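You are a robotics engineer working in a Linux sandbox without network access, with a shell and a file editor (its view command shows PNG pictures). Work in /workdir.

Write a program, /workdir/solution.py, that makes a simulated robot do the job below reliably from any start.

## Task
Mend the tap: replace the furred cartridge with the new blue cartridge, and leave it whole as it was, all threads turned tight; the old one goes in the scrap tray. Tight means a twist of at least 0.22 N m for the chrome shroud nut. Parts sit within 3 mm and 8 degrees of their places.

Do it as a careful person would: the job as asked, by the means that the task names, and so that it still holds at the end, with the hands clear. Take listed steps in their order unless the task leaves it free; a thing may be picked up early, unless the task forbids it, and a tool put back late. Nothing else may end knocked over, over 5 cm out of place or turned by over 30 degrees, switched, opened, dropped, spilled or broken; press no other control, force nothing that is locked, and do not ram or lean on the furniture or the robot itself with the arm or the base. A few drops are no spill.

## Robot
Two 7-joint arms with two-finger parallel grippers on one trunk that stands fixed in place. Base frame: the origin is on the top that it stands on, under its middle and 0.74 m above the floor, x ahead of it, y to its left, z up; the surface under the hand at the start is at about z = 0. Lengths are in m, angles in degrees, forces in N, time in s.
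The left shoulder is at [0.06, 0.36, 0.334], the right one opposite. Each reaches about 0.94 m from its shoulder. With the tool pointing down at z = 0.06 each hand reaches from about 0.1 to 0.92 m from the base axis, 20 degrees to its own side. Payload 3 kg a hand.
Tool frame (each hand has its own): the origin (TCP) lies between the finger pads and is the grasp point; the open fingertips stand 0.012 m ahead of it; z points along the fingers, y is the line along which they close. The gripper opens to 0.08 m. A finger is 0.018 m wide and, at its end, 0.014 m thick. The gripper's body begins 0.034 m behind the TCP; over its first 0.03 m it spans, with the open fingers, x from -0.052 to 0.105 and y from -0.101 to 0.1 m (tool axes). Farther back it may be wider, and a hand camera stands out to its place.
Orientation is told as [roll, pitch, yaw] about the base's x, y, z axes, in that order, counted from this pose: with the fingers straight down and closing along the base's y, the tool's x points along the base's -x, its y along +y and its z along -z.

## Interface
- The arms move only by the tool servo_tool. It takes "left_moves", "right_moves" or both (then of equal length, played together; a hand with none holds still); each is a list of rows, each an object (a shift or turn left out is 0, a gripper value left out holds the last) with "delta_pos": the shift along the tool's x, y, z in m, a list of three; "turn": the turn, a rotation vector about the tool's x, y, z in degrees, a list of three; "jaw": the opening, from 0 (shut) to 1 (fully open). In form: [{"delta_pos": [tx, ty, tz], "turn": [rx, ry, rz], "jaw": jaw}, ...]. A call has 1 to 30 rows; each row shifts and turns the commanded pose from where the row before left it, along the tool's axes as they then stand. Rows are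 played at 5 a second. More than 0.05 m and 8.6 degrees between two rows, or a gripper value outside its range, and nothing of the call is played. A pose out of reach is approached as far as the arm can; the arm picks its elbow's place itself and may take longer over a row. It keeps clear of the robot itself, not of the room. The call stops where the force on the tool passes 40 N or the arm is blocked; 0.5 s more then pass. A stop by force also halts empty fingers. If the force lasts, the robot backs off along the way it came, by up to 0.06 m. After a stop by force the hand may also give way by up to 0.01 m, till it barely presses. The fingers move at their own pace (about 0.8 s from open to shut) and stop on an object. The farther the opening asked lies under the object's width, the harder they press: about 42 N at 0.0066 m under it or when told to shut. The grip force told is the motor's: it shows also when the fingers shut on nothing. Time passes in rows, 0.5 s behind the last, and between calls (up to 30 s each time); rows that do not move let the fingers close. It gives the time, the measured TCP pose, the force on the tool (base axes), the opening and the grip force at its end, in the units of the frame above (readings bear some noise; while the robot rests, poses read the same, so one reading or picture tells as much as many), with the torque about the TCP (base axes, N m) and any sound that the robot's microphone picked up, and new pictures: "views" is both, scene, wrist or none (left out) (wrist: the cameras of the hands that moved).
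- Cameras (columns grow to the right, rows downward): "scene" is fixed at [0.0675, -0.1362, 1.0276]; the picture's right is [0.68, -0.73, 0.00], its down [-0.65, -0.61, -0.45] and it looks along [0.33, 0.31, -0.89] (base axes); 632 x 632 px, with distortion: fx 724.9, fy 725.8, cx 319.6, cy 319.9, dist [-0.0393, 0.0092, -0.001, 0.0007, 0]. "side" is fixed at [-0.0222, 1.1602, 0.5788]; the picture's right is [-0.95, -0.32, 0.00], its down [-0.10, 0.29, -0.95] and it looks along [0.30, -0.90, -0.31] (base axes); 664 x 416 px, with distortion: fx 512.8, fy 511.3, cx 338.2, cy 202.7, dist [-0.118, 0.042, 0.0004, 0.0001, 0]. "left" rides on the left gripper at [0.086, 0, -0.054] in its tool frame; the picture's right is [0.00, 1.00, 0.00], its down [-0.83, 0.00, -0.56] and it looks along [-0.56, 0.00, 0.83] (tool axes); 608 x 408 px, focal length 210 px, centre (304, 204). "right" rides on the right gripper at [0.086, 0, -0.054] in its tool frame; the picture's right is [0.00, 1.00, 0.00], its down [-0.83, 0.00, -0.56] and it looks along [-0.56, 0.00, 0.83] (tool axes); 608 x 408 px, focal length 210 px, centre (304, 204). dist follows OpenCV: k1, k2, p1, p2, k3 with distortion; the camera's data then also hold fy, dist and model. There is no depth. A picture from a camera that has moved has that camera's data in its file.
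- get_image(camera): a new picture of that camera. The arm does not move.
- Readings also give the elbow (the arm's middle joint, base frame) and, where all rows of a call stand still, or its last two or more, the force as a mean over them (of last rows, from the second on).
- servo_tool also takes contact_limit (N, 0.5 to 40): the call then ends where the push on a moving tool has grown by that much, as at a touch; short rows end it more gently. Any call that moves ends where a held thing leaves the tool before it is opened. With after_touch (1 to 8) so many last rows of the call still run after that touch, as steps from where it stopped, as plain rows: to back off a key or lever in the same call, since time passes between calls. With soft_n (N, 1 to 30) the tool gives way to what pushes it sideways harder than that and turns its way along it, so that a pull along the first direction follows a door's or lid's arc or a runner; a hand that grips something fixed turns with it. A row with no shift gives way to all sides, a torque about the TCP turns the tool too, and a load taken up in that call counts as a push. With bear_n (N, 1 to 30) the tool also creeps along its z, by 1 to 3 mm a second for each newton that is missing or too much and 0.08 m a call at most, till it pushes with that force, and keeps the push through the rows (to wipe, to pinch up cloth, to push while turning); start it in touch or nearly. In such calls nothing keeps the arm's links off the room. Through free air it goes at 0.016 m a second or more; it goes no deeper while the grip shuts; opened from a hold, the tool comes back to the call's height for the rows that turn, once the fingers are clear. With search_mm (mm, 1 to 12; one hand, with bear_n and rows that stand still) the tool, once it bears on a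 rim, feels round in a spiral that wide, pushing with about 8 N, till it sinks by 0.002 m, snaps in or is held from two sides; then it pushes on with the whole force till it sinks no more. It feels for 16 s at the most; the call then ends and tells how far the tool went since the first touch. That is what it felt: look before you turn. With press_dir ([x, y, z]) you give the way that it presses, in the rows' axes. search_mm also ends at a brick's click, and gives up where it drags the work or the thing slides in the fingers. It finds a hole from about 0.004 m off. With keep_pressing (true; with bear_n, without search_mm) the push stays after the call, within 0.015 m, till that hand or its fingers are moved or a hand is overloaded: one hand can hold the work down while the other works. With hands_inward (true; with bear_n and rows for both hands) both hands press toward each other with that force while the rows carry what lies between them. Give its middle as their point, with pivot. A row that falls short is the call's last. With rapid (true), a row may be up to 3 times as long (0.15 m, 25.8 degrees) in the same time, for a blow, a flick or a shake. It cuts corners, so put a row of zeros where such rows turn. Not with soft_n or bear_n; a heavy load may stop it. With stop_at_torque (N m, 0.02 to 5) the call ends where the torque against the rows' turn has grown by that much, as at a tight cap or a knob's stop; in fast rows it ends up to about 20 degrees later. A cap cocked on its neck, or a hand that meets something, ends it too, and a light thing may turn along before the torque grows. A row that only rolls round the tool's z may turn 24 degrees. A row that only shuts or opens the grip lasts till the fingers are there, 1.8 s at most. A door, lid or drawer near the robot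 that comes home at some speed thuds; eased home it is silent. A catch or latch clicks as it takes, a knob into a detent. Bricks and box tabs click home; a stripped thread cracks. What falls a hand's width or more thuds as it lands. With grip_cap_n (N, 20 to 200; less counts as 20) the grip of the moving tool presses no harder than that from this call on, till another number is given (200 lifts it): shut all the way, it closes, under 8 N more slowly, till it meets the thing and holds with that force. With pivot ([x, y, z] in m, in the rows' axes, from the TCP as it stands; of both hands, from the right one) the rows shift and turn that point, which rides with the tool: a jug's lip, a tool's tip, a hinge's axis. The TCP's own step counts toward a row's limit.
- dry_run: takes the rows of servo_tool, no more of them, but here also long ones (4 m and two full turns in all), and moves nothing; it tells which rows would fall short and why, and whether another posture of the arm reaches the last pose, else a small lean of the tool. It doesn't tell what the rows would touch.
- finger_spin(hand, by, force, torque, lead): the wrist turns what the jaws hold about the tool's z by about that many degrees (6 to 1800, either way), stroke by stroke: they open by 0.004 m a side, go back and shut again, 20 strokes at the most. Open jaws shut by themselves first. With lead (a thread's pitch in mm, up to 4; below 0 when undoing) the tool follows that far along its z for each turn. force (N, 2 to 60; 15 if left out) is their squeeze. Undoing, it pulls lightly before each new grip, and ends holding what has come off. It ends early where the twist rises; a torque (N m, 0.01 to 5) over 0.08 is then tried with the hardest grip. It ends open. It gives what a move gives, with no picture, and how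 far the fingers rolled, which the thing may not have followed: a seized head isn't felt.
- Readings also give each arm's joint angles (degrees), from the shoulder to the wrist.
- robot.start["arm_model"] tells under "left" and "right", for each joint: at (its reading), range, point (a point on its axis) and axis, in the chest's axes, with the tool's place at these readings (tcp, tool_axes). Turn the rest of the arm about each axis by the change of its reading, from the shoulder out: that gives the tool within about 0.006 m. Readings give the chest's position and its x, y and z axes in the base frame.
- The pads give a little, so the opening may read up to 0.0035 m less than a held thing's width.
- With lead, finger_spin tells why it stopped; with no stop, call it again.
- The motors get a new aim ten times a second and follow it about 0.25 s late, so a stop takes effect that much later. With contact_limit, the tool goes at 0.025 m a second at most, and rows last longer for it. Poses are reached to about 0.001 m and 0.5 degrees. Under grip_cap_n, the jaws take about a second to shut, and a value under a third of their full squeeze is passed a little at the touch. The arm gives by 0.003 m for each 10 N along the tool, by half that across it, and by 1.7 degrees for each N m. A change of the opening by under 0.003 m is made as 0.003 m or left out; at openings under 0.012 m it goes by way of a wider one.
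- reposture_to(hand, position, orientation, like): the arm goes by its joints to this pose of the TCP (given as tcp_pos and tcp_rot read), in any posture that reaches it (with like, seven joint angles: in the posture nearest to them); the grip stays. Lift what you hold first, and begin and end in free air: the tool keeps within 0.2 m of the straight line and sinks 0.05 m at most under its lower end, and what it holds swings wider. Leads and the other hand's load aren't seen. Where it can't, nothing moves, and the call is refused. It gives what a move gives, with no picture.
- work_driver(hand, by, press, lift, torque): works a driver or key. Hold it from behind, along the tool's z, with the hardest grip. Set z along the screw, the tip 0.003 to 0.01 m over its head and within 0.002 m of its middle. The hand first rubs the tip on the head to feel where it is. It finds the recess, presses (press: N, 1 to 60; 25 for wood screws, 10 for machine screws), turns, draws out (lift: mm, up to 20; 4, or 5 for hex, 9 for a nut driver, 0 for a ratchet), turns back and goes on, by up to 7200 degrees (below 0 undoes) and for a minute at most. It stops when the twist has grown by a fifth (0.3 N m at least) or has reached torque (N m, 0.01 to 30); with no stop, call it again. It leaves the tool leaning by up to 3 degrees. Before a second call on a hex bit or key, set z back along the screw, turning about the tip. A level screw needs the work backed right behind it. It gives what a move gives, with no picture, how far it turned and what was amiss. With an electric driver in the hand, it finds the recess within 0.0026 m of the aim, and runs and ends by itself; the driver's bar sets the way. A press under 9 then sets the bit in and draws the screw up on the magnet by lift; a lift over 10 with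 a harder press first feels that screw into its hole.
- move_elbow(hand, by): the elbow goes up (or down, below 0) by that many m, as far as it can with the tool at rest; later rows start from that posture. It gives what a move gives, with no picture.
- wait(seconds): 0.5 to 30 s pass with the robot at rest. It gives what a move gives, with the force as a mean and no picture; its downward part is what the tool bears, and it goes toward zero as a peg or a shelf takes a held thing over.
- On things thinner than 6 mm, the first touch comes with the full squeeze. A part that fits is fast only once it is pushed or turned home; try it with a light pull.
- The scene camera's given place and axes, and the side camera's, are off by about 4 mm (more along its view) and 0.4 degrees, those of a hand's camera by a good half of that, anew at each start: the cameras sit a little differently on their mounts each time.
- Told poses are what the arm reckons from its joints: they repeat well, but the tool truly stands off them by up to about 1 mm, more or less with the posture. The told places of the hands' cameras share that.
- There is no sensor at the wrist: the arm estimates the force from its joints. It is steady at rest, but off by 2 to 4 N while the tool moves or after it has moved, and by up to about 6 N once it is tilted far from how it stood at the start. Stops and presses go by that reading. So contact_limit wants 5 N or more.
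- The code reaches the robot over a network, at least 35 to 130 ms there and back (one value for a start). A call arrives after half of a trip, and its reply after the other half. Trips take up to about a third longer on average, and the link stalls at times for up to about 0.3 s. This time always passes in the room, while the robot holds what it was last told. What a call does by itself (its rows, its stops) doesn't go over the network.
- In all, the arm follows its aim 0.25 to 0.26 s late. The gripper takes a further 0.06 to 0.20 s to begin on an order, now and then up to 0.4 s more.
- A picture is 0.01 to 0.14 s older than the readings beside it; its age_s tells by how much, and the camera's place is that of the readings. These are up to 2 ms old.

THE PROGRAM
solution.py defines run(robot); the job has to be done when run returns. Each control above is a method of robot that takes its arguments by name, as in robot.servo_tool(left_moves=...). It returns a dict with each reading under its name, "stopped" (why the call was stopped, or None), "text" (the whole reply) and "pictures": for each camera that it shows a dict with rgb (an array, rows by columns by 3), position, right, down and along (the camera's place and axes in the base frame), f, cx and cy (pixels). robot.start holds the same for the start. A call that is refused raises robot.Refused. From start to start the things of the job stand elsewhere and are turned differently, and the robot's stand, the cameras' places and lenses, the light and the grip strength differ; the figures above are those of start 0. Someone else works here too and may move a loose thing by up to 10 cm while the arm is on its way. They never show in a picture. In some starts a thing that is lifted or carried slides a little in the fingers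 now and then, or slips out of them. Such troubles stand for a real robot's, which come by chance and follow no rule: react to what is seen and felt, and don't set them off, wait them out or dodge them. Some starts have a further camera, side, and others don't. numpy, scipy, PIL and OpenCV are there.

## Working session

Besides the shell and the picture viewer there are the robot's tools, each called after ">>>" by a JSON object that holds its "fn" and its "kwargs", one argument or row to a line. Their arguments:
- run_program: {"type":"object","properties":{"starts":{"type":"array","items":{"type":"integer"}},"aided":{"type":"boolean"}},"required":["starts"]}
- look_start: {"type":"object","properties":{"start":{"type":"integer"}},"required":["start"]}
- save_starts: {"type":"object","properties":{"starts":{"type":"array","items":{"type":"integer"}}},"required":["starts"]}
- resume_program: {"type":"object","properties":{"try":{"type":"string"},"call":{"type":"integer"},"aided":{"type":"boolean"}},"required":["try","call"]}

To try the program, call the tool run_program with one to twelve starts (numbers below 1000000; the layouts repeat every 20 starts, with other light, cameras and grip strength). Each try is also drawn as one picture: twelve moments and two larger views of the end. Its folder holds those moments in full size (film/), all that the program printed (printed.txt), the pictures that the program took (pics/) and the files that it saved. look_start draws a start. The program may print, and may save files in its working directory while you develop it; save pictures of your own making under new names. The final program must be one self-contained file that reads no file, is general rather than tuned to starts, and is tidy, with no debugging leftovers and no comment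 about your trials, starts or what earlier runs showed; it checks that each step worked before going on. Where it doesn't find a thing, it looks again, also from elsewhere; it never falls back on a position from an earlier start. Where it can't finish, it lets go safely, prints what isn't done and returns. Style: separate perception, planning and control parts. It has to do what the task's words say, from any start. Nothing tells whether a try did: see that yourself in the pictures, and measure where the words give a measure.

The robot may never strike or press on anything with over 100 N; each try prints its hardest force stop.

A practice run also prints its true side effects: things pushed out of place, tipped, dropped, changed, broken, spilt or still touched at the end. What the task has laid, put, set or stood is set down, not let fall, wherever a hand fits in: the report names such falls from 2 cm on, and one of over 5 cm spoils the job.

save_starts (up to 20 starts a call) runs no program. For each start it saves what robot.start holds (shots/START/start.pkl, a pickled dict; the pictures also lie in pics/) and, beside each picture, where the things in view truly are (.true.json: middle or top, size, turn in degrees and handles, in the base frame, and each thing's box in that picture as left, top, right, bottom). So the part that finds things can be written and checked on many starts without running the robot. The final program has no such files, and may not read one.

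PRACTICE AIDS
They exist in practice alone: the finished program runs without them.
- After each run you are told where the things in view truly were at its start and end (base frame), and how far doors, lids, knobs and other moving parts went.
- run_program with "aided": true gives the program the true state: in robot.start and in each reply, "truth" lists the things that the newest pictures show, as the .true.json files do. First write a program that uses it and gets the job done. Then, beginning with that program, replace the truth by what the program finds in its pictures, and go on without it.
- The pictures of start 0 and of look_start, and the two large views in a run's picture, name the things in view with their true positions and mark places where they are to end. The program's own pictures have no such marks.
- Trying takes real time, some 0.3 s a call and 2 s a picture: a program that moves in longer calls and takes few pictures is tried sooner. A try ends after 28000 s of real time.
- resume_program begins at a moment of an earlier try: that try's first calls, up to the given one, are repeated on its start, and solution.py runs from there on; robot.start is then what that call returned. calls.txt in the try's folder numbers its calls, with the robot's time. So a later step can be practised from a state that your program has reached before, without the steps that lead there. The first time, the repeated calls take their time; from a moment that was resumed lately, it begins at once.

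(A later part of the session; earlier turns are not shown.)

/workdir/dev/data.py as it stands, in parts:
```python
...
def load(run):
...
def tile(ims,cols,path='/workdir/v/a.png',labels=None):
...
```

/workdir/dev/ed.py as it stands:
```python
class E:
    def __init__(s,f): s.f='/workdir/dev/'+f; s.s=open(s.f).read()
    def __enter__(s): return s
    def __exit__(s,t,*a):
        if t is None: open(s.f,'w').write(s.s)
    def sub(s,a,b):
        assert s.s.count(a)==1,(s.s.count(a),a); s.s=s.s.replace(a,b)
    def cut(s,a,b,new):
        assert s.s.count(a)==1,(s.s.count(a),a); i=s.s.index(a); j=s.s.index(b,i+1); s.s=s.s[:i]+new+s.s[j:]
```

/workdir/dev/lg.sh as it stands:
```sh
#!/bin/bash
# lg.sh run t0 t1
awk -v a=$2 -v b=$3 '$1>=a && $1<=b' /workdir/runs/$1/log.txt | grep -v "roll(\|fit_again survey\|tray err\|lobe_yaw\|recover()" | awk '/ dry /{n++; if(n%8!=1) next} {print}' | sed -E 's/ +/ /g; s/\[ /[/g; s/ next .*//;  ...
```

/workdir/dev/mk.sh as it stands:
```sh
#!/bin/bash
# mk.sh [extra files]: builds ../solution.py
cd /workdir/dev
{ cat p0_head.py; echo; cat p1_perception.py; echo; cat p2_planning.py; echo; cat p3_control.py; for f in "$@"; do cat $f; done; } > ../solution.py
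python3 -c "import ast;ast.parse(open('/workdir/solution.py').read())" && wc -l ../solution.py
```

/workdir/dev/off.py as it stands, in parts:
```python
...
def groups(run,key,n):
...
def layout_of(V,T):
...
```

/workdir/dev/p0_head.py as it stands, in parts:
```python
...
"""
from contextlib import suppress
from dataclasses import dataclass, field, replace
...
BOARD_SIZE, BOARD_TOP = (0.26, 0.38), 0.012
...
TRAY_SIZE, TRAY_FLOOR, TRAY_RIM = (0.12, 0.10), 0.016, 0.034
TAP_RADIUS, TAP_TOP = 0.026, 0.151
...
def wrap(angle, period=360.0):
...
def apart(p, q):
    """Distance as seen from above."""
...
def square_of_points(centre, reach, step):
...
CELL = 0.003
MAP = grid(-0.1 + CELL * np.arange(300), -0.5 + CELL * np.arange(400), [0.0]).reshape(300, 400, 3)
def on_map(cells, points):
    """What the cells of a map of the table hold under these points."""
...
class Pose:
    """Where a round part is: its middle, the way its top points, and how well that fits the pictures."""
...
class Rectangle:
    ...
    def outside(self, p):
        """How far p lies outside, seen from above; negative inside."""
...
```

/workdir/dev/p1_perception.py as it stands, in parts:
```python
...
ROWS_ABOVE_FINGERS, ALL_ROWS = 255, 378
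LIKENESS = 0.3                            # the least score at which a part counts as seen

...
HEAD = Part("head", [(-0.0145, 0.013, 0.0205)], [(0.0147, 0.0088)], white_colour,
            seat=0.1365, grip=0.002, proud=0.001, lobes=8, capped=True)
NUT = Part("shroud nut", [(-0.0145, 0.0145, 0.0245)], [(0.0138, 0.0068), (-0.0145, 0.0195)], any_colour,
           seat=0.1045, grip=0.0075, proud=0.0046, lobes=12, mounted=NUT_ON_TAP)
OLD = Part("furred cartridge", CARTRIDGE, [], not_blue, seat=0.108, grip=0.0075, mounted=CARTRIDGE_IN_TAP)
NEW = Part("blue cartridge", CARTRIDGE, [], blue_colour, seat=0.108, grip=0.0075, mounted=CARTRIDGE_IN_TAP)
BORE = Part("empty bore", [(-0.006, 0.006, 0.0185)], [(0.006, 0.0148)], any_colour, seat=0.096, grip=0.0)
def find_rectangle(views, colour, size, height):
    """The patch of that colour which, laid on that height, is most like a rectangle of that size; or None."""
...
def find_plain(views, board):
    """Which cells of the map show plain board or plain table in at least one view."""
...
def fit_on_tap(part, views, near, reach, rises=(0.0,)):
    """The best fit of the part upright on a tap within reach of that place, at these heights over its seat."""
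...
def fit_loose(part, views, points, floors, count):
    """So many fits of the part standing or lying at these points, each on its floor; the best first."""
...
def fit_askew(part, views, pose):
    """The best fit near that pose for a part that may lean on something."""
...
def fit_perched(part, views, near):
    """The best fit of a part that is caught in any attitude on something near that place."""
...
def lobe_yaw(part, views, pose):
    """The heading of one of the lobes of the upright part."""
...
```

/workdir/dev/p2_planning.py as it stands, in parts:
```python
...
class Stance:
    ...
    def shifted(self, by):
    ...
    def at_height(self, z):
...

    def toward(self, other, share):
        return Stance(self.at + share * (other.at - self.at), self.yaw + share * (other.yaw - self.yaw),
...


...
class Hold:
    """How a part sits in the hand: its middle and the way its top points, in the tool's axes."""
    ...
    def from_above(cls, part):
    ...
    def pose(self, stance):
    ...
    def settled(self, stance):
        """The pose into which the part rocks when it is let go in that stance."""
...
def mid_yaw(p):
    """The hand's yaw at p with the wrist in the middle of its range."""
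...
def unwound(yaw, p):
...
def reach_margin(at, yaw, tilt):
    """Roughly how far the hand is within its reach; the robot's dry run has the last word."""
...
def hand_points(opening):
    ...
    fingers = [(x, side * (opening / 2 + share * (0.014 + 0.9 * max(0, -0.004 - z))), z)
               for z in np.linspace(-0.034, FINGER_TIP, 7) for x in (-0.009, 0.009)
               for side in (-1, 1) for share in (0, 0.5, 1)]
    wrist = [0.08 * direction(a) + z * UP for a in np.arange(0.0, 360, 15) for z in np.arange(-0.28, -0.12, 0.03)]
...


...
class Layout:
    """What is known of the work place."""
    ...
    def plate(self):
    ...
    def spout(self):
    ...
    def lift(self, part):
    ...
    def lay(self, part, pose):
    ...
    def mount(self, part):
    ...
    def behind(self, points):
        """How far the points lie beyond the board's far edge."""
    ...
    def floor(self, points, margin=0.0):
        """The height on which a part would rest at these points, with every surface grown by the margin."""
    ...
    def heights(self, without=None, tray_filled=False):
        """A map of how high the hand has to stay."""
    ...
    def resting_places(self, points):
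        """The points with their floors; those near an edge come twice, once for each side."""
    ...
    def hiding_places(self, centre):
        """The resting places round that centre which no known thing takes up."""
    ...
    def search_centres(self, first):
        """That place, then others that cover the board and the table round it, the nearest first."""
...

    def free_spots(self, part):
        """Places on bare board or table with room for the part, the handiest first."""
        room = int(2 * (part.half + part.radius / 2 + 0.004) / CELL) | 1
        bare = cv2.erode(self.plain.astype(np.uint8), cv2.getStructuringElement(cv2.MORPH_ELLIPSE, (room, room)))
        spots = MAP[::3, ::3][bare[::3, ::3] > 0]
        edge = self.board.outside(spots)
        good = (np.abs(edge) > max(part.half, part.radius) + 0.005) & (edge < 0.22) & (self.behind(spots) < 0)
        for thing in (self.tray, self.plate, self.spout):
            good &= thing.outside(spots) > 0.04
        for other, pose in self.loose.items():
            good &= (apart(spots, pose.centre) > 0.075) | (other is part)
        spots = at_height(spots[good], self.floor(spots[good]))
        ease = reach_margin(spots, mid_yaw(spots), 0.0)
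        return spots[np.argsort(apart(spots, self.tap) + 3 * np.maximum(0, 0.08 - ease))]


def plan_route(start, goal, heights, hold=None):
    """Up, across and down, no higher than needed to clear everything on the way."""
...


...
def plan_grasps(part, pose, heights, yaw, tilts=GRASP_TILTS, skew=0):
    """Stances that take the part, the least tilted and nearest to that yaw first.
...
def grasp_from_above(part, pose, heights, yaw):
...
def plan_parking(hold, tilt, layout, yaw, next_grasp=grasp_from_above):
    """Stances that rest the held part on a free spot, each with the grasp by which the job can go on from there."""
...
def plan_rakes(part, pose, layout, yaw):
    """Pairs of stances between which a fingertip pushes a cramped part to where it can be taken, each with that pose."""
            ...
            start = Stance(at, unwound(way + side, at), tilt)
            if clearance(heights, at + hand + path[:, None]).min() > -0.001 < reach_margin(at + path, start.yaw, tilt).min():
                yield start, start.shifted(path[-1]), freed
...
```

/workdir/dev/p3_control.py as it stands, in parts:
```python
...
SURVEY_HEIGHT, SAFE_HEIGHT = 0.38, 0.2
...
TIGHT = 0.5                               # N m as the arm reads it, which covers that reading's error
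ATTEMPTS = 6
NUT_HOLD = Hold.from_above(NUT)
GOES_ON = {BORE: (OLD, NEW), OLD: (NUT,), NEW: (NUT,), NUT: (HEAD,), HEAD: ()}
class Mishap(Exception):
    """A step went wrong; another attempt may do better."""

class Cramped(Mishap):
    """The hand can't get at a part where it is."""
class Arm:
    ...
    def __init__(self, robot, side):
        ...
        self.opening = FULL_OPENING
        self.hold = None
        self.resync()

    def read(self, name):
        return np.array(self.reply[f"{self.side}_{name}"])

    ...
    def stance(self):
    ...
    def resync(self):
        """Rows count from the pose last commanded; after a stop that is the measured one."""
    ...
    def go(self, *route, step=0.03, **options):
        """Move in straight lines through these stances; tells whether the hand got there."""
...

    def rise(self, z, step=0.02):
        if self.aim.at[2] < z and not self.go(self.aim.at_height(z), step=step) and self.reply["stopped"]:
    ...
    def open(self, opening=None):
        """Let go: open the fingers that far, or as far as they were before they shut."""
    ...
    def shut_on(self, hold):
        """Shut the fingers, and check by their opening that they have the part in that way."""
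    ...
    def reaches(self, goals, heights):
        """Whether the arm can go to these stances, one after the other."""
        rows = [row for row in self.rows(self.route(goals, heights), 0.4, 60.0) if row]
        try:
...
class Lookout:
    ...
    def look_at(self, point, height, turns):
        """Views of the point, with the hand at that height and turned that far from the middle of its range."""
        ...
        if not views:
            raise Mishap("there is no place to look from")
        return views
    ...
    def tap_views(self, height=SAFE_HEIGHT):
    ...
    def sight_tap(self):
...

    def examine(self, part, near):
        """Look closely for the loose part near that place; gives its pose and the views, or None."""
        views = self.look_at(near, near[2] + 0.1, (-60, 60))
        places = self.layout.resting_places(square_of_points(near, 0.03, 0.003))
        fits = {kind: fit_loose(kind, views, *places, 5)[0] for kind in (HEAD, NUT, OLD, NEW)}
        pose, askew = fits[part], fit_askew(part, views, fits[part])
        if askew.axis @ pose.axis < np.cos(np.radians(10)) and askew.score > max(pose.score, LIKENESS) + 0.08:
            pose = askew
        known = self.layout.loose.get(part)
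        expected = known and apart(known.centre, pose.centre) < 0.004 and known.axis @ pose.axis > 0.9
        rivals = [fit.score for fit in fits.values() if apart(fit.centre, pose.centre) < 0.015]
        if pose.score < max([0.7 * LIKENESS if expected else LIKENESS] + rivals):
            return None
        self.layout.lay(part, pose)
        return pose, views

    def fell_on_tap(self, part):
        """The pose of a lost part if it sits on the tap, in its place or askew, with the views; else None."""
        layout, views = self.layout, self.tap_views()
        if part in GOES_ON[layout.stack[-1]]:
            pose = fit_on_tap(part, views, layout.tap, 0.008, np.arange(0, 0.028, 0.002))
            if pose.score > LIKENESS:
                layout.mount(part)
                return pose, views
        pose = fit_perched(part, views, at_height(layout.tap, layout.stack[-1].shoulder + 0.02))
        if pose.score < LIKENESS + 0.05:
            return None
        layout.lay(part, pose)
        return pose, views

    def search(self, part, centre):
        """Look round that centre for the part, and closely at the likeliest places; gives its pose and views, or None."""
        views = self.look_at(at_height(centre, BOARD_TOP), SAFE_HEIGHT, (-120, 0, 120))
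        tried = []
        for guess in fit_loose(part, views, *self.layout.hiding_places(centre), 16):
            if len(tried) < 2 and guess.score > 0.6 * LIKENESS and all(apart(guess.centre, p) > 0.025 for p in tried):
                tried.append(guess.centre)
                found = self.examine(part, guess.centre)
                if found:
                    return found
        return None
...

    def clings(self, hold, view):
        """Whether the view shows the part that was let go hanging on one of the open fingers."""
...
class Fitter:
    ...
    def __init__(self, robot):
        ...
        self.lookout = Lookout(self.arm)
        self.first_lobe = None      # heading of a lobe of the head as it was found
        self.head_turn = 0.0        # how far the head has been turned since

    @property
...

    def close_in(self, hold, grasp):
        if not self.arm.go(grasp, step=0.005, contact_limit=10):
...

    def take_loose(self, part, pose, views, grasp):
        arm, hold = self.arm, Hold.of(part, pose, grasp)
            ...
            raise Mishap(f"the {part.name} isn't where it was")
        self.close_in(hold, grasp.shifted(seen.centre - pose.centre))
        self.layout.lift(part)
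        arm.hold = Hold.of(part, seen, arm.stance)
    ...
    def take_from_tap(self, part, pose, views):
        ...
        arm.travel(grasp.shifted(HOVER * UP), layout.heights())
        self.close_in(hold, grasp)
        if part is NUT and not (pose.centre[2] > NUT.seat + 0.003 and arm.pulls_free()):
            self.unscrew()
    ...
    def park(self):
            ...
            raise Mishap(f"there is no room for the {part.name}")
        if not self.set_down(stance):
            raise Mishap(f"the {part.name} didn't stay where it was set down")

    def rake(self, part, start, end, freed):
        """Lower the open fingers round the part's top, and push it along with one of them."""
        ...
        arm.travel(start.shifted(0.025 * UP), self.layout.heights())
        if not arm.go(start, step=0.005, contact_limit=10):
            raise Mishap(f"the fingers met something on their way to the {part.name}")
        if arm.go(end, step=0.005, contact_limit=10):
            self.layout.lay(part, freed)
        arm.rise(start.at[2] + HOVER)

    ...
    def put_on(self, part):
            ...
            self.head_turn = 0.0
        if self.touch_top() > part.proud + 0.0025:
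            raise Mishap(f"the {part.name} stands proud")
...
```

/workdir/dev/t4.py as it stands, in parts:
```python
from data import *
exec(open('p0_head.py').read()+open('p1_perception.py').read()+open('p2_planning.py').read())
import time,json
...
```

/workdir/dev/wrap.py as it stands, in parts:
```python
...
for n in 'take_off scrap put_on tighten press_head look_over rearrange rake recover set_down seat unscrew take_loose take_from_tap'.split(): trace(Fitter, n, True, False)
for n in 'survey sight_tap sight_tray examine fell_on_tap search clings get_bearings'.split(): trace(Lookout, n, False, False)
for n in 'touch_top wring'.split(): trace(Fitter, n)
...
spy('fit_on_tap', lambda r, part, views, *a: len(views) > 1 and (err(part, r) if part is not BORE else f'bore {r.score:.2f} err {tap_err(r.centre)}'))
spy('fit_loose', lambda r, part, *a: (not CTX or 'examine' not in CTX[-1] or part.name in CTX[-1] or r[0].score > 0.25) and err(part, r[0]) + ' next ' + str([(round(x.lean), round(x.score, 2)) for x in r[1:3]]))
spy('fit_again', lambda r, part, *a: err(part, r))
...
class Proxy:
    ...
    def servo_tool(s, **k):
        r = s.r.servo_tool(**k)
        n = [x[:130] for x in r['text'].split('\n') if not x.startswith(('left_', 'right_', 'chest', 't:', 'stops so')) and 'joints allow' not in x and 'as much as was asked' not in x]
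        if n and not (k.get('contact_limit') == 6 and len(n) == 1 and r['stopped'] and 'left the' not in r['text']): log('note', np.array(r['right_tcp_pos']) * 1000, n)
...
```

View /workdir/v/c.png

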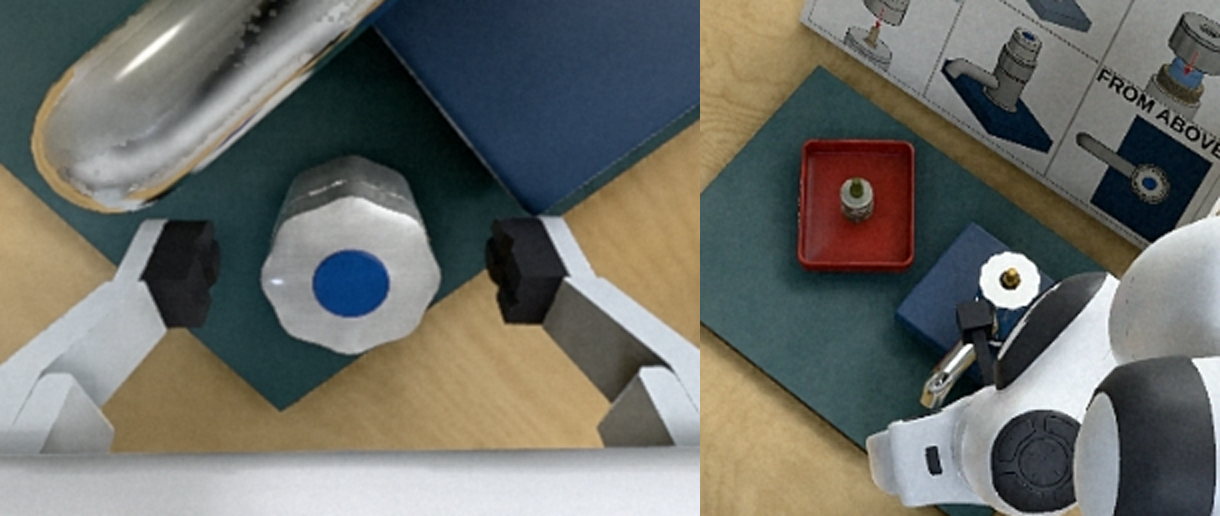

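```bash
cd /workdir/dev; cat > /tmp/e.py <<'EOF'
from ed import E
with E('p2_planning.py') as e:
    e.sub('for x in (-0.009, 0.009)\n','for x in (-0.009, 0, 0.009)\n')
    e.sub('.min() > -0.001 < reach_margin','.min() > 0 < reach_margin')
    e.sub('''    def toward(self, other, share):''','''    def like(self, other):
        return apart(self.at, other.at) < 0.01 and np.hypot(self.yaw - other.yaw, self.tilt - other.tilt) < 14

    def toward(self, other, share):''')
with E('p3_control.py') as e:
    e.sub('ATTEMPTS = 6','ATTEMPTS = 8')
    e.sub('''        self.hold = None
        self.resync()

    def read''','''        self.hold = None
        self.barred = []            # stances at which something was in the way
        self.resync()

    def read''')
    e.sub('''    def rise(self, z''','''    def reach_round(self, part, stance):
        """Lower the open fingers gently round the part."""
        if not self.go(stance, step=0.005, contact_limit=10):
            self.barred.append(stance)
            raise Mishap(f"the fingers met something on their way to the {part.name}")

    def rise(self, z''')
    e.sub('''        rows = [row for row in self.rows(self.route''','''        if any(goal.like(stance) for goal in goals for stance in self.barred):
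            return False
        rows = [row for row in self.rows(self.route''')
    e.cut('    def close_in(self','    def take_loose','')
    e.sub('''        self.close_in(hold, grasp.shifted(seen.centre - pose.centre))
''','''        arm.reach_round(part, grasp.shifted(seen.centre - pose.centre))
        arm.shut_on(hold)
''')
    e.sub('''        self.close_in(hold, grasp)
''','''        arm.reach_round(part, grasp)
        arm.shut_on(hold)
''')
    e.sub('''        if not arm.go(start, step=0.005, contact_limit=10):
            raise Mishap(f"the fingers met something on their way to the {part.name}")
        if arm.go(end, step=0.005, contact_limit=10):
            self.layout.lay(part, freed)
''','''        arm.reach_round(part, start)
        if arm.go(end, step=0.005, contact_limit=10):
            self.layout.lay(part, freed)
        else:
            arm.barred.append(start)
''')
    e.sub('''        if not arm.go(start, step=0.005, contact_limit=10):
            raise Mishap("the fingers met something on their way to the shroud nut")
''','''        arm.reach_round(NUT, start)
''')
with E('wrap.py') as e:
    e.sub(" and 'as much as was asked' not in x]"," and not ('as much as was asked' in x and k.get('contact_limit') != 10)]")
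EOF
PYTHONPATH=. python3 /tmp/e.py; cat > u13.py <<'EOF'
from u9 import *
def job(a):
    s,part=a; L=synth(s); home=L.loose[part].centre; L.lift(NEW); L.stack=[BORE,NEW]
    if part is HEAD: L.lift(NUT); L.stack.append(NUT)
    L.lift(part); H=L.heights(); plain=L.plain.copy()
    im=cv2.applyColorMap(np.clip(H/0.15*255,0,255).astype(np.uint8),cv2.COLORMAP_BONE)
    for p in MAP[50:190:4,60:330:4].reshape(-1,3):
        m=part.radius
        if not on_map(plain,p) or min(L.plate.outside(p),L.tray.outside(p),L.spout.outside(p))<m or -0.004<L.board.outside(p)<m or L.board.outside(p)>0.2 or any(apart(p,q.centre)<0.046 for q in L.loose.values()): continue
        x=solve(L,part,Pose(at_height(p,L.floor(p)+part.half))); L.lift(part); L.plain=plain.copy()
        c=(0,0,255) if 'FAIL' in x else (0,165,255) if 'D' in x else (0,255,0) if x=='-' else (255,200,0)
        i,j=np.rint((p[:2]-MAP[0,0,:2])/CELL).astype(int); im[i-1:i+2,j-1:j+2]=c
    i,j=np.rint((home[:2]-MAP[0,0,:2])/CELL).astype(int); cv2.circle(im,(int(j),int(i)),33,(255,0,255))
    return cv2.resize(im[210:30:-1,340:50:-1,::-1],None,fx=2,fy=2,interpolation=cv2.INTER_NEAREST)
tile(Pool(2).map(job,[(9,HEAD),(9,NUT),(19,HEAD),(16,NUT)]),2,'/workdir/v/d.png')
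EOF
export OMP_NUM_THREADS=1; time timeout 570 python3 u13.py
```

```text
multiprocessing.pool.RemoteTraceback: 
"""
Traceback (most recent call last):
  File "/workdir/dev/u13.py", line 3, in job
    s,part=a; L=synth(s); home=L.loose[part].centre; L.lift(NEW); L.stack=[BORE,NEW]
                               ~~~~~~~^^^^^^
KeyError: <off.Part object at 0x7f4f56879010>
"""

The above exception was the direct cause of the following exception:

Traceback (most recent call last):
  File "/workdir/dev/u13.py", line 15, in <module>
    tile(Pool(2).map(job,[(9,HEAD),(9,NUT),(19,HEAD),(16,NUT)]),2,'/workdir/v/d.png')
         ~~~~~~~~~~~^^^^^^^^^^^^^^^^^^^^^^^^^^^^^^^^^^^^^^^^^^^
KeyError: <off.Part object at 0x7f4f56879010>

real	0m1.558s
user	0m2.273s
sys	0m0.151s
```

```bash
cd /workdir/dev; sed -i 's/s,part=a;/s,part=a[0],(HEAD,NUT)[a[1]];/; s/\[(9,HEAD),(9,NUT),(19,HEAD),(16,NUT)\]/[(9,0),(9,1),(19,0),(16,1)]/' u13.py; export OMP_NUM_THREADS=1; time timeout 570 python3 u13.py
```

```text
real	9m30.014s
user	0m0.267s
sys	0m0.038s
```

View /workdir/v/d.png

```text
The path /workdir/v/d.png does not exist. Please provide a valid path.
```

```bash
cd /workdir/dev; pkill -f u13.py; python3 - <<'EOF'
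s=open('u13.py').read()
s=s.replace("x=solve(L,part,Pose(at_height(p,L.floor(p)+part.half))); L.lift(part); L.plain=plain.copy()","q=Pose(at_height(p,L.floor(p)+part.half)); y=mid_yaw(p); x='-' if grasp_from_above(part,q,H,y) else 'm' if any(plan_grasps(part,q,H,y)) else 'D' if apart(p,L.tap)<0.17 and any(plan_rakes(part,q,L,y)) else 'FAIL'")
open('u13.py','w').write(s)
EOF
export OMP_NUM_THREADS=1; time timeout 570 python3 u13.py
```

```text
real	1m34.387s
user	2m37.881s
sys	0m0.190s
```

View /workdir/v/d.png

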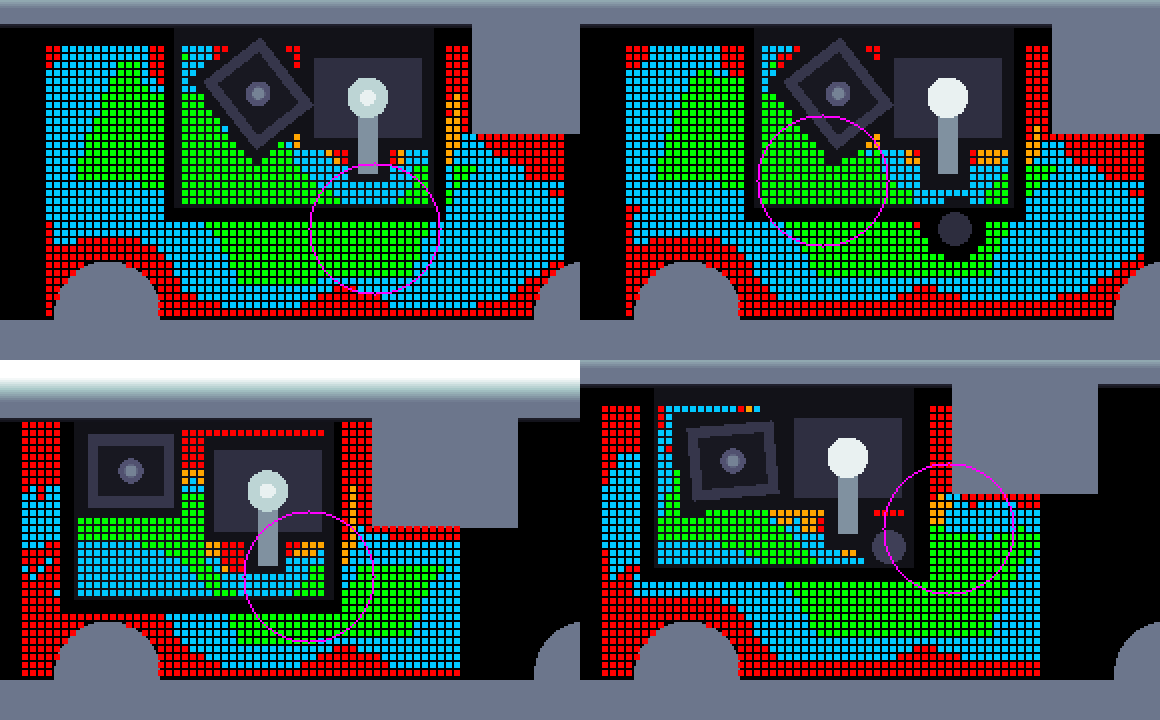

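```bash
cd /workdir/dev; cat > /tmp/e.py <<'EOF'
from ed import E
with E('p2_planning.py') as e:
    e.cut('    def free_spots(','def plan_route','''    def free_spots(self, part):
        """Places on bare board or table for the part; first those near the tap with room for the hand all round."""
        spots = MAP[::3, ::3]
        room = np.min([CELL * cv2.distanceTransform(self.plain.astype(np.uint8), cv2.DIST_L2, 5)[::3, ::3]]
                      + [thing.outside(spots) for thing in (self.tray, self.plate, self.spout)], 0)
        edge = self.board.outside(spots)
        good = (room > 0.04) & (np.abs(edge) > max(part.half, part.radius) + 0.005) & (edge < 0.22) & (self.behind(spots) < 0)
        for other, pose in self.loose.items():
            good &= (apart(spots, pose.centre) > 0.075) | (other is part)
        spots, room = at_height(spots[good], self.floor(spots[good])), room[good]
        ease = reach_margin(spots, mid_yaw(spots), 0.0)
        return spots[np.argsort(apart(spots, self.tap) + 3 * np.maximum(0, 0.06 - ease) + 3 * np.maximum(0, 0.09 - room))]


''')
EOF
PYTHONPATH=. python3 /tmp/e.py; cat > u14.py <<'EOF'
from u9 import *
for s in range(20):
    L=synth(s); print(s,[((L.loose[p].centre-L.tap)[:2]*1000).round().tolist() for p in (HEAD,NUT,NEW)],end=' | ')
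print()
for run in ('039_start29','039_start39','039_start34','039_start32','035_start16'):
    V,T,t,tag=groups(run,'survey',3)[1]; L=layout_of(V,T); L.stack=[BORE,OLD,NUT,HEAD]; L.lay(NEW,Pose(np.array(T['blue cartridge']['centre'])))
    for part in (HEAD,NUT):
        L.lift(part); h=Hold.from_above(part); st,_=next(plan_parking(h,0,L,mid_yaw(L.tap))); L.lay(part,h.settled(st))
    print(run,L.tap,[(L.loose[p].centre[:2]*1000).round().tolist() for p in (HEAD,NUT,NEW)])
EOF
python3 u14.py
```

```text
0 [[-197.0, -2.0], [-206.0, 79.0], [-126.0, 165.0]] | 1 [[-197.0, -2.0], [-125.0, 169.0], [-80.0, 232.0]] | 2 [[-197.0, -2.0], [-125.0, 169.0], [-149.0, 71.0]] | 3 [[-197.0, -2.0], [-206.0, 79.0], [-151.0, 194.0]] | 4 [[-197.0, -2.0], [-206.0, 79.0], [-130.0, 126.0]] | 5 [[-197.0, -2.0], [-215.0, 88.0], [-154.0, 140.0]] | 6 [[-197.0, -2.0], [-206.0, 79.0], [-94.0, 174.0]] | 7 [[-197.0, -2.0], [-206.0, 79.0], [-158.0, 192.0]] | 8 [[-143.0, -121.0], [-215.0, -49.0], [-118.0, 213.0]] | 9 [[-197.0, -2.0], [-215.0, 124.0], [-152.0, 75.0]] | 10 [[-147.0, -130.0], [-192.0, -58.0], [-113.0, 151.0]] | 11 [[-206.0, -2.0], [-17.0, 331.0], [-212.0, 95.0]] | 12 [[-197.0, -2.0], [-116.0, 115.0], [-214.0, 117.0]] | 13 [[-197.0, -2.0], [-125.0, 178.0], [-147.0, 88.0]] | 14 [[-152.0, -125.0], [-197.0, 1.0], [-127.0, 111.0]] | 15 [[-152.0, -129.0], [-197.0, -3.0], [-145.0, 204.0]] | 16 [[-152.0, -125.0], [-197.0, -8.0], [-145.0, 48.0]] | 17 [[-197.0, -2.0], [-197.0, 79.0], [-100.0, 105.0]] | 18 [[-197.0, -2.0], [-116.0, 124.0], [-199.0, 120.0]] | 19 [[-147.0, -125.0], [-192.0, -8.0], [-153.0, 103.0]] | 
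039_start29 [ 0.38 -0.03  0.  ] [[179.0, -32.0], [170.0, 94.0], [233.0, 45.0]]
039_start39 [0.33 0.12 0.  ] [[179.0, -23.0], [125.0, 112.0], [259.0, -14.0]]
039_start34 [0.38 0.12 0.  ] [[233.0, -5.0], [188.0, 121.0], [258.0, 231.0]]
039_start32 [ 0.38 -0.03  0.  ] [[188.0, -32.0], [188.0, 58.0], [272.0, 35.0]]
035_start16 [0.38 0.12 0.  ] [[233.0, -5.0], [188.0, 112.0], [240.0, 168.0]]
```

```bash
cd /workdir/dev; cat > res.sh <<'EOF'
#!/bin/bash
# res.sh run tapx tapy "stack" first_step [extra]: builds a program that goes on from the middle of a run
cd /workdir/dev
M=$(python3 -c "import pickle;print(pickle.load(open('/workdir/runs/$1/shots.pkl','rb'))[-1]['mount'].round(6).tolist())")
cat > x8.py <<E2
_attempt = Fitter.attempt; _n = [0]
def attempt(self, step):
    _n[0] += 1
    if _n[0] == 1:
        K = self.lookout; K.mount = np.array($M); self.first_lobe = 0.0
        self.arm.opening = float(self.arm.read('width')); self.arm.rise(SURVEY_HEIGHT)
        views = K.look_at(np.array([$2 - 0.03, $3 + 0.095, 0.012]), SURVEY_HEIGHT, (-105, -15, 75))
        board = find_rectangle(views, board_colour, BOARD_SIZE, BOARD_TOP)
        K.layout = Layout(board, find_rectangle(views, tray_colour, TRAY_SIZE, 0.03), np.array([$2, $3, 0.0]), find_plain(views, board), [$4])
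        $6
    return _n[0] <= $5 or _attempt(self, step)
Fitter.attempt = attempt
E2
./mk.sh wrap.py x8.py
EOF
chmod +x res.sh; ./res.sh 039_start29 0.386 -0.03 "BORE, NEW, NUT" 8 "K.layout.lay(HEAD, Pose(np.array([0.289,-0.085,0.0265])))"
```

```text
1645 ../solution.py
```

>>> {"fn": "resume_program", "kwargs": {
  "try": "039_start29",
  "call": 339,
  "aided": true
}}

```text
start 29: the program ran to its end; ended at 828 s after 109 calls; force stops 0; side effects: none; picture: runs/041_start29/film.png
truly, at the start (base frame, m): blue cartridge middle [0.233, 0.045, 0.042], turned 122.0 degrees; chrome shroud nut middle [0.385, -0.03, 0.104], turned -90.0 degrees; white tap head middle [0.385, -0.03, 0.137], turned -90.0 degrees; scrap top [0.391, 0.134, 0.016], turned -142.0 degrees; pillar tap leaflet middle [0.614, 0.095, 0.133], turned -88.0 degrees; yellow t-shirt middle [0.437, -0.295, 0.022], its own corners (two of the hem, then the upper outer ends) [[0.386, -0.318, 0.003], [0.441, -0.289, 0.002], [0.469, -0.357, 0.001], [0.393, -0.18, 0.002]], the middle of its top edge [0.482, -0.26, 0.002], 22% lying open; pillar tap body middle [0.357, -0.03, 0.057], turned -90.0 degrees; scrap tray middle [0.391, 0.134, 0.023], turned -142.0 degrees
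truly, at the end (base frame, m): blue cartridge middle [0.386, -0.03, 0.108], turned -144.0 degrees; chrome shroud nut middle [0.385, -0.03, 0.104], turned -3.0 degrees; white tap head middle [0.385, -0.03, 0.137], turned -113.0 degrees; furred cartridge middle [0.392, 0.135, 0.046], turned -85.0 degrees; scrap top [0.391, 0.134, 0.016], turned -142.0 degrees; scrap tray middle [0.391, 0.134, 0.023], turned -142.0 degrees; tap parts board middle [0.355, 0.065, 0.006], turned -90.0 degrees; pillar tap body middle [0.358, -0.03, 0.057], turned -90.0 degrees; pillar tap leaflet middle [0.614, 0.095, 0.133], turned -88.0 degrees
828 The tap is mended.
```

```bash
cd /workdir/dev; ./lg.sh 041_start29 650 790 170 | grep -v "examine \(NUT\|OLD\|NEW\)\|sight_tap"
```

```text
 663.0 fit_loose examine head at [289.6 -84.9 26.5] lean 0 score 0.70 err [0.6 0.1 -0.5] tilt 0
 663.0 rearrange(head,.,.)
 663.0 rake(head,<[289.9 -84.6 42.5] y230 t35>,<[259.2 -58.8 42.5] y230 t35>,.)
 682.3 reposture [86.7 -61.6 -29.7 165.9 -50.3 45. -138.2] -> [63.8 -55.7 -7.9 169. -19.9 32.8 -159.3] None
 693.0 fit_loose examine head at [268.6 -67.6 26.5] lean 0 score 0.72 err [0.6 -0.6 -0.5] tilt 0
 693.0 rearrange(head,.,.)
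 693.0 take_loose(head,.,.,<[268.6 -67.6 35.8] y239 t23>)
 705.8 fit_again take_loose head at [268.4 -67.6 26.5] lean 0 score 0.73 err [0.4 -0.6 -0.5] tilt 0 
 705.8 fit_again take_loose head at [268.6 -67.6 26.5] lean 0 score 0.72 err [0.6 -0.6 -0.5] tilt 0 
 710.9 shut_on(head) -> . <[268.4 -67.3 35.3] y239 t23> w 40.6 F [-1.5 -0.6 1.4]
 712.5 set_down(<[188. -32. 23.8] y224 t23>)
 719.9 feel_down(0.0238,0.0140) -> True <[188. -32.1 28. ] y224 t23> w 40.6 F [-1.2 -1. 1.1]
 722.4 fit_again set_down head at [187.8 -32.4 15. ] lean 0 score 0.71 err [0.8 -0.4 -0. ] tilt 0 
 722.4 fit_again set_down head at [187.8 -32.4 15. ] lean 0 score 0.71 err [0.8 -0.4 -0. ] tilt 0 
 731.5 fit_loose examine head at [187.6 -32.8 14.5] lean 0 score 0.71 err [0.6 -0.8 -0.5] tilt 0
 731.5 take_loose(head,.,.,<[187.6 -32.8 16.5] y34 t0>)
 735.7 fit_again take_loose head at [187.2 -32.6 14.5] lean 0 score 0.67 err [0.2 -0.6 -0.5] tilt 0 
 735.7 fit_again take_loose head at [187.4 -32.7 14.5] lean 0 score 0.68 err [0.4 -0.7 -0.5] tilt 0 
 741.1 shut_on(head) -> . <[187.5 -32.8 16.5] y33 t-0> w 42.1 F [-1. -1. 0.1]
 742.9 seat(44.6293)
 750.7 feel_down(0.1395,0.0040) -> True <[385.7 -29.5 139.7] y45 t-0> w 42.1 F [-0.4 -0.4 1.7]
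 761.5 feel_down(0.1630,0.0050) -> True <[385.7 -29.7 163.3] y90 t0> w 19.9 F [-1.3 -0.8 2.7]
 761.5 touch_top() -> 0.0003 <[385.7 -29.7 163.3] y90 t0> w 19.9 F [-1.3 -0.8 2.7]
 761.5 press_head()
 766.7 feel_down(0.1630,0.0050) -> True <[386. -30.3 163.5] y90 t0> w 19.9 F [0.8 -0.3 1. ]
 766.7 touch_top() -> 0.0005 <[386. -30.3 163.5] y90 t0> w 19.9 F [0.8 -0.3 1. ]
 769.7 note [386.5 -27.7 162.3] ['heard: snap']
 771.9 look_over()
 773.7 reposture [106.5 -29.5 -53.2 128.3 -24.4 72. -25.3] -> [44.3 -16.5 0.8 129.5 0.5 67. -45.8] None
```

```bash
cd /workdir/dev; cat > u15.py <<'EOF'
import re,glob,collections,numpy as np,sys
T=collections.defaultdict(list); F=collections.defaultdict(list)
for f in sorted(glob.glob('/workdir/runs/0[2-9]*/log.txt')):
    if f.split('/')[-2][:3]<sys.argv[1]: continue
    for l in open(f):
        m=re.search(r'(fit_\w+) (\w*) +(head|shroud nut|furred cartridge|blue cartridge) at .* lean (\d+) score (\S+) err \[(.*?)\] tilt (\d+)',l)
        if m and m[2] in('examine','sight_tap','fell_on_tap','take_loose','set_down'):
            e=np.array([float(x) for x in m[6].split()]); ok=np.abs(e).max()<5 and abs(int(m[4])-int(m[7]))<25
            (T if ok else F)[(m[1][4:],m[2],m[3][:4],int(m[4])//45*45 if m[2]=='examine' else '')].append(float(m[5]))
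for k in sorted(set(T)|set(F),key=str):
    t=sorted(T[k]); print(*k,'true',len(t),t[:3],t and np.median(t),'false',sorted(F[k])[::-1][:4])
EOF
python3 u15.py 027
```

```text
again set_down blue  true 64 [0.44, 0.44, 0.45] 0.51 false [0.2]
again set_down furr  true 24 [0.48, 0.48, 0.5] 0.515 false []
again set_down head  true 30 [0.49, 0.49, 0.56] 0.6 false []
again set_down shro  true 31 [0.39, 0.41, 0.41] 0.45 false [0.38, 0.08, 0.08]
again take_loose blue  true 100 [0.42, 0.43, 0.44] 0.51 false []
again take_loose furr  true 0 [] [] false [0.4, 0.34]
again take_loose head  true 22 [0.56, 0.58, 0.58] 0.655 false [-0.09, -0.12]
again take_loose shro  true 30 [0.41, 0.42, 0.42] 0.46 false [0.33, 0.3]
askew examine blue 0 true 2 [0.55, 0.58] 0.565 false []
askew examine blue 45 true 1 [0.57] 0.57 false []
askew examine blue 90 true 1 [0.64] 0.64 false []
askew examine furr 45 true 1 [0.5] 0.5 false []
askew examine head 90 true 0 [] [] false [-0.01]
askew examine shro 0 true 2 [0.49, 0.49] 0.49 false []
askew examine shro 135 true 0 [] [] false [0.35]
askew examine shro 45 true 0 [] [] false [0.35, 0.34, 0.33]
askew examine shro 90 true 0 [] [] false [0.37, 0.36, 0.31]
loose examine blue 0 true 49 [0.49, 0.51, 0.51] 0.57 false []
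loose examine blue 90 true 51 [0.47, 0.49, 0.49] 0.55 false [0.35]
loose examine furr 0 true 21 [0.44, 0.46, 0.49] 0.54 false [0.41, 0.4, 0.39, 0.39]
loose examine furr 90 true 0 [] [] false [0.38, 0.26]
loose examine head 0 true 42 [0.56, 0.59, 0.62] 0.68 false []
loose examine head 180 true 0 [] [] false [0.26]
loose examine head 90 true 0 [] [] false [0.26, 0.25, -0.05, -0.07]
loose examine shro 0 true 39 [0.4, 0.41, 0.41] 0.46 false [0.33, 0.3]
loose examine shro 180 true 0 [] [] false [0.4, 0.4, 0.4, 0.38]
loose examine shro 90 true 7 [0.45, 0.46, 0.47] 0.47 false [0.43, 0.35, 0.34, 0.34]
on_tap fell_on_tap blue  true 0 [] [] false [-0.12, -0.14, -0.18]
on_tap fell_on_tap furr  true 2 [0.42, 0.46] 0.44 false []
on_tap fell_on_tap head  true 1 [0.57] 0.57 false []
on_tap fell_on_tap shro  true 3 [0.41, 0.42, 0.44] 0.42 false [0.22, 0.22, 0.21, 0.21]
on_tap sight_tap blue  true 40 [0.45, 0.45, 0.46] 0.5 false []
on_tap sight_tap furr  true 26 [0.12, 0.13, 0.13] 0.45 false [0.17, 0.16, 0.16, 0.15]
on_tap sight_tap head  true 37 [0.52, 0.54, 0.56] 0.6 false []
on_tap sight_tap shro  true 60 [0.34, 0.36, 0.37] 0.42 false []
perched fell_on_tap blue  true 0 [] [] false [0.05]
perched fell_on_tap furr  true 2 [0.43, 0.43] 0.43 false []
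perched fell_on_tap head  true 1 [0.6] 0.6 false []
perched fell_on_tap shro  true 1 [0.38] 0.38 false [0.4, 0.4, 0.35]
```

```bash
cd /workdir/dev; cat > /tmp/e.py <<'EOF'
from ed import E
with E('p1_perception.py') as e:
    e.sub('LIKENESS = 0.3                            # the least score at which a part counts as seen','LIKENESS, CERTAINTY = 0.3, 0.39           # the scores at which a part counts as seen, and as seen beyond doubt')
with E('p3_control.py') as e:
    e.cut('    def examine(self','    def clings','''    def examine(self, part, near):
        """Look closely for the loose part near that place; gives the best fit and the views."""
        views = self.look_at(near, near[2] + 0.1, (-60, 60))
        places = self.layout.resting_places(square_of_points(near, 0.03, 0.003))
        fits = {kind: fit_loose(kind, views, *places, 5)[0] for kind in (HEAD, NUT, OLD, NEW)}
        pose, askew = fits[part], fit_askew(part, views, fits[part])
        if askew.axis @ pose.axis < np.cos(np.radians(10)) and askew.score > max(pose.score, LIKENESS) + 0.08:
            pose = askew
        if any(fit.score > pose.score and apart(fit.centre, pose.centre) < 0.015 for fit in fits.values()):
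            return replace(pose, score=0.0), views
        known = self.layout.loose.get(part)
        as_left = known and apart(known.centre, pose.centre) < 0.004 and known.axis @ pose.axis > 0.9
        return replace(pose, score=pose.score + (0.15 if as_left else 0.0)), views

    def examine_tap(self, part):
        """Look for a lost part on the tap, in its place or askew; gives the best fit and the views."""
        layout, views = self.layout, self.tap_views()
        if part in GOES_ON[layout.stack[-1]]:
            pose = fit_on_tap(part, views, layout.tap, 0.008, np.arange(0, 0.028, 0.002))
            if pose.score > LIKENESS:
                layout.mount(part)
                return pose, views
        pose = fit_perched(part, views, at_height(layout.tap, layout.stack[-1].shoulder + 0.02))
        return replace(pose, score=pose.score - 0.05), views       # the tap itself fits a little

    def search(self, part, centre):
        """Look round that centre for the part, then closely at the two likeliest places."""
        views = self.look_at(at_height(centre, BOARD_TOP), SAFE_HEIGHT, (-120, 0, 120))
        tried = []
        for guess in fit_loose(part, views, *self.layout.hiding_places(centre), 16):
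            if len(tried) < 2 and guess.score > 0.6 * LIKENESS and all(apart(guess.centre, p) > 0.025 for p in tried):
                tried.append(guess.centre)
                yield self.examine(part, guess.centre)

    def sightings(self, part):
        """Fits of the loose part with their views, from where it was last to all over the work place."""
        layout, known = self.layout, self.layout.loose.get(part)
        last_place = known.centre if known else layout.board.centre if self.mishap_at is None else self.mishap_at
        if known and apart(known.centre, layout.tap) > TAP_RADIUS:
            yield self.examine(part, known.centre)
        layout.lift(part)
        if apart(last_place, layout.tap) < 0.08:
            yield self.examine_tap(part)
        for centre in layout.search_centres(last_place):
            with suppress(NoView):
                yield from self.search(part, centre)
        yield self.examine_tap(part)

    def locate(self, part):
        """Find the part wherever it now is; gives its pose and the close views of it."""
        if part in self.layout.stack:
            return self.sight_tap()
        finds = []
        for pose, views in self.sightings(part):
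            if part in self.layout.stack:
                return pose, views
            finds.append((pose, views))
            if pose.score > CERTAINTY:
                break
        pose, views = max(finds, key=lambda find: find[0].score)
        if pose.score < LIKENESS:
            raise Mishap(f"the {part.name} isn't to be found")
        self.layout.lay(part, pose)
        return pose, views

''')
    e.sub('''class Cramped(Mishap):''','''class NoView(Mishap):
    """The hand's camera can't be brought to see a place."""


class Cramped(Mishap):''')
    e.sub('raise Mishap("there is no place to look from")','raise NoView("there is no place to look from")')
    e.sub('''        self.head_turn = 0.0        # how far the head has been turned since
''','''        self.turned = defaultdict(float)        # how far each part has been turned since it was found
''')
    e.sub('''        self.first_lobe = None      # heading''','''        self.first_lobe = None                  # heading''')
    e.sub('''            if part is HEAD:
                self.head_turn += self.arm.aim.yaw - yaw
''','''            self.turned[part] += self.arm.aim.yaw - yaw
''')
    e.sub('''                    self.set_down(stance)
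                    return
''','''                    self.set_down(stance)
                    self.turned[part] += stance.yaw - grasp.yaw
                    return
''')
    e.cut('''        if part is HEAD:
            self.head_turn += wrap''','''        if self.touch_top() > part.proud''','''        if part is HEAD:
            lobe = 360 / HEAD.lobes
            turned = self.turned[HEAD] + wrap(lobe_yaw(HEAD, views, pose) - self.first_lobe - self.turned[HEAD], lobe)
            yaw = unwound(arm.aim.yaw - turned, self.layout.tap)
            yaw -= lobe * np.trunc((yaw - mid_yaw(self.layout.tap)) / 150)
        self.seat(yaw)
        self.turned[part] = 0.0
''')
with E('p0_head.py') as e:
    e.sub('from contextlib','from collections import defaultdict\nfrom contextlib')
with E('wrap.py') as e:
    e.sub("examine fell_on_tap search clings","examine examine_tap locate clings")
    e.sub("'examine' not in CTX[-1]","'examine(' not in CTX[-1]")
EOF
PYTHONPATH=. python3 /tmp/e.py; ./mk.sh wrap.py
```

```text
1642 ../solution.py
```

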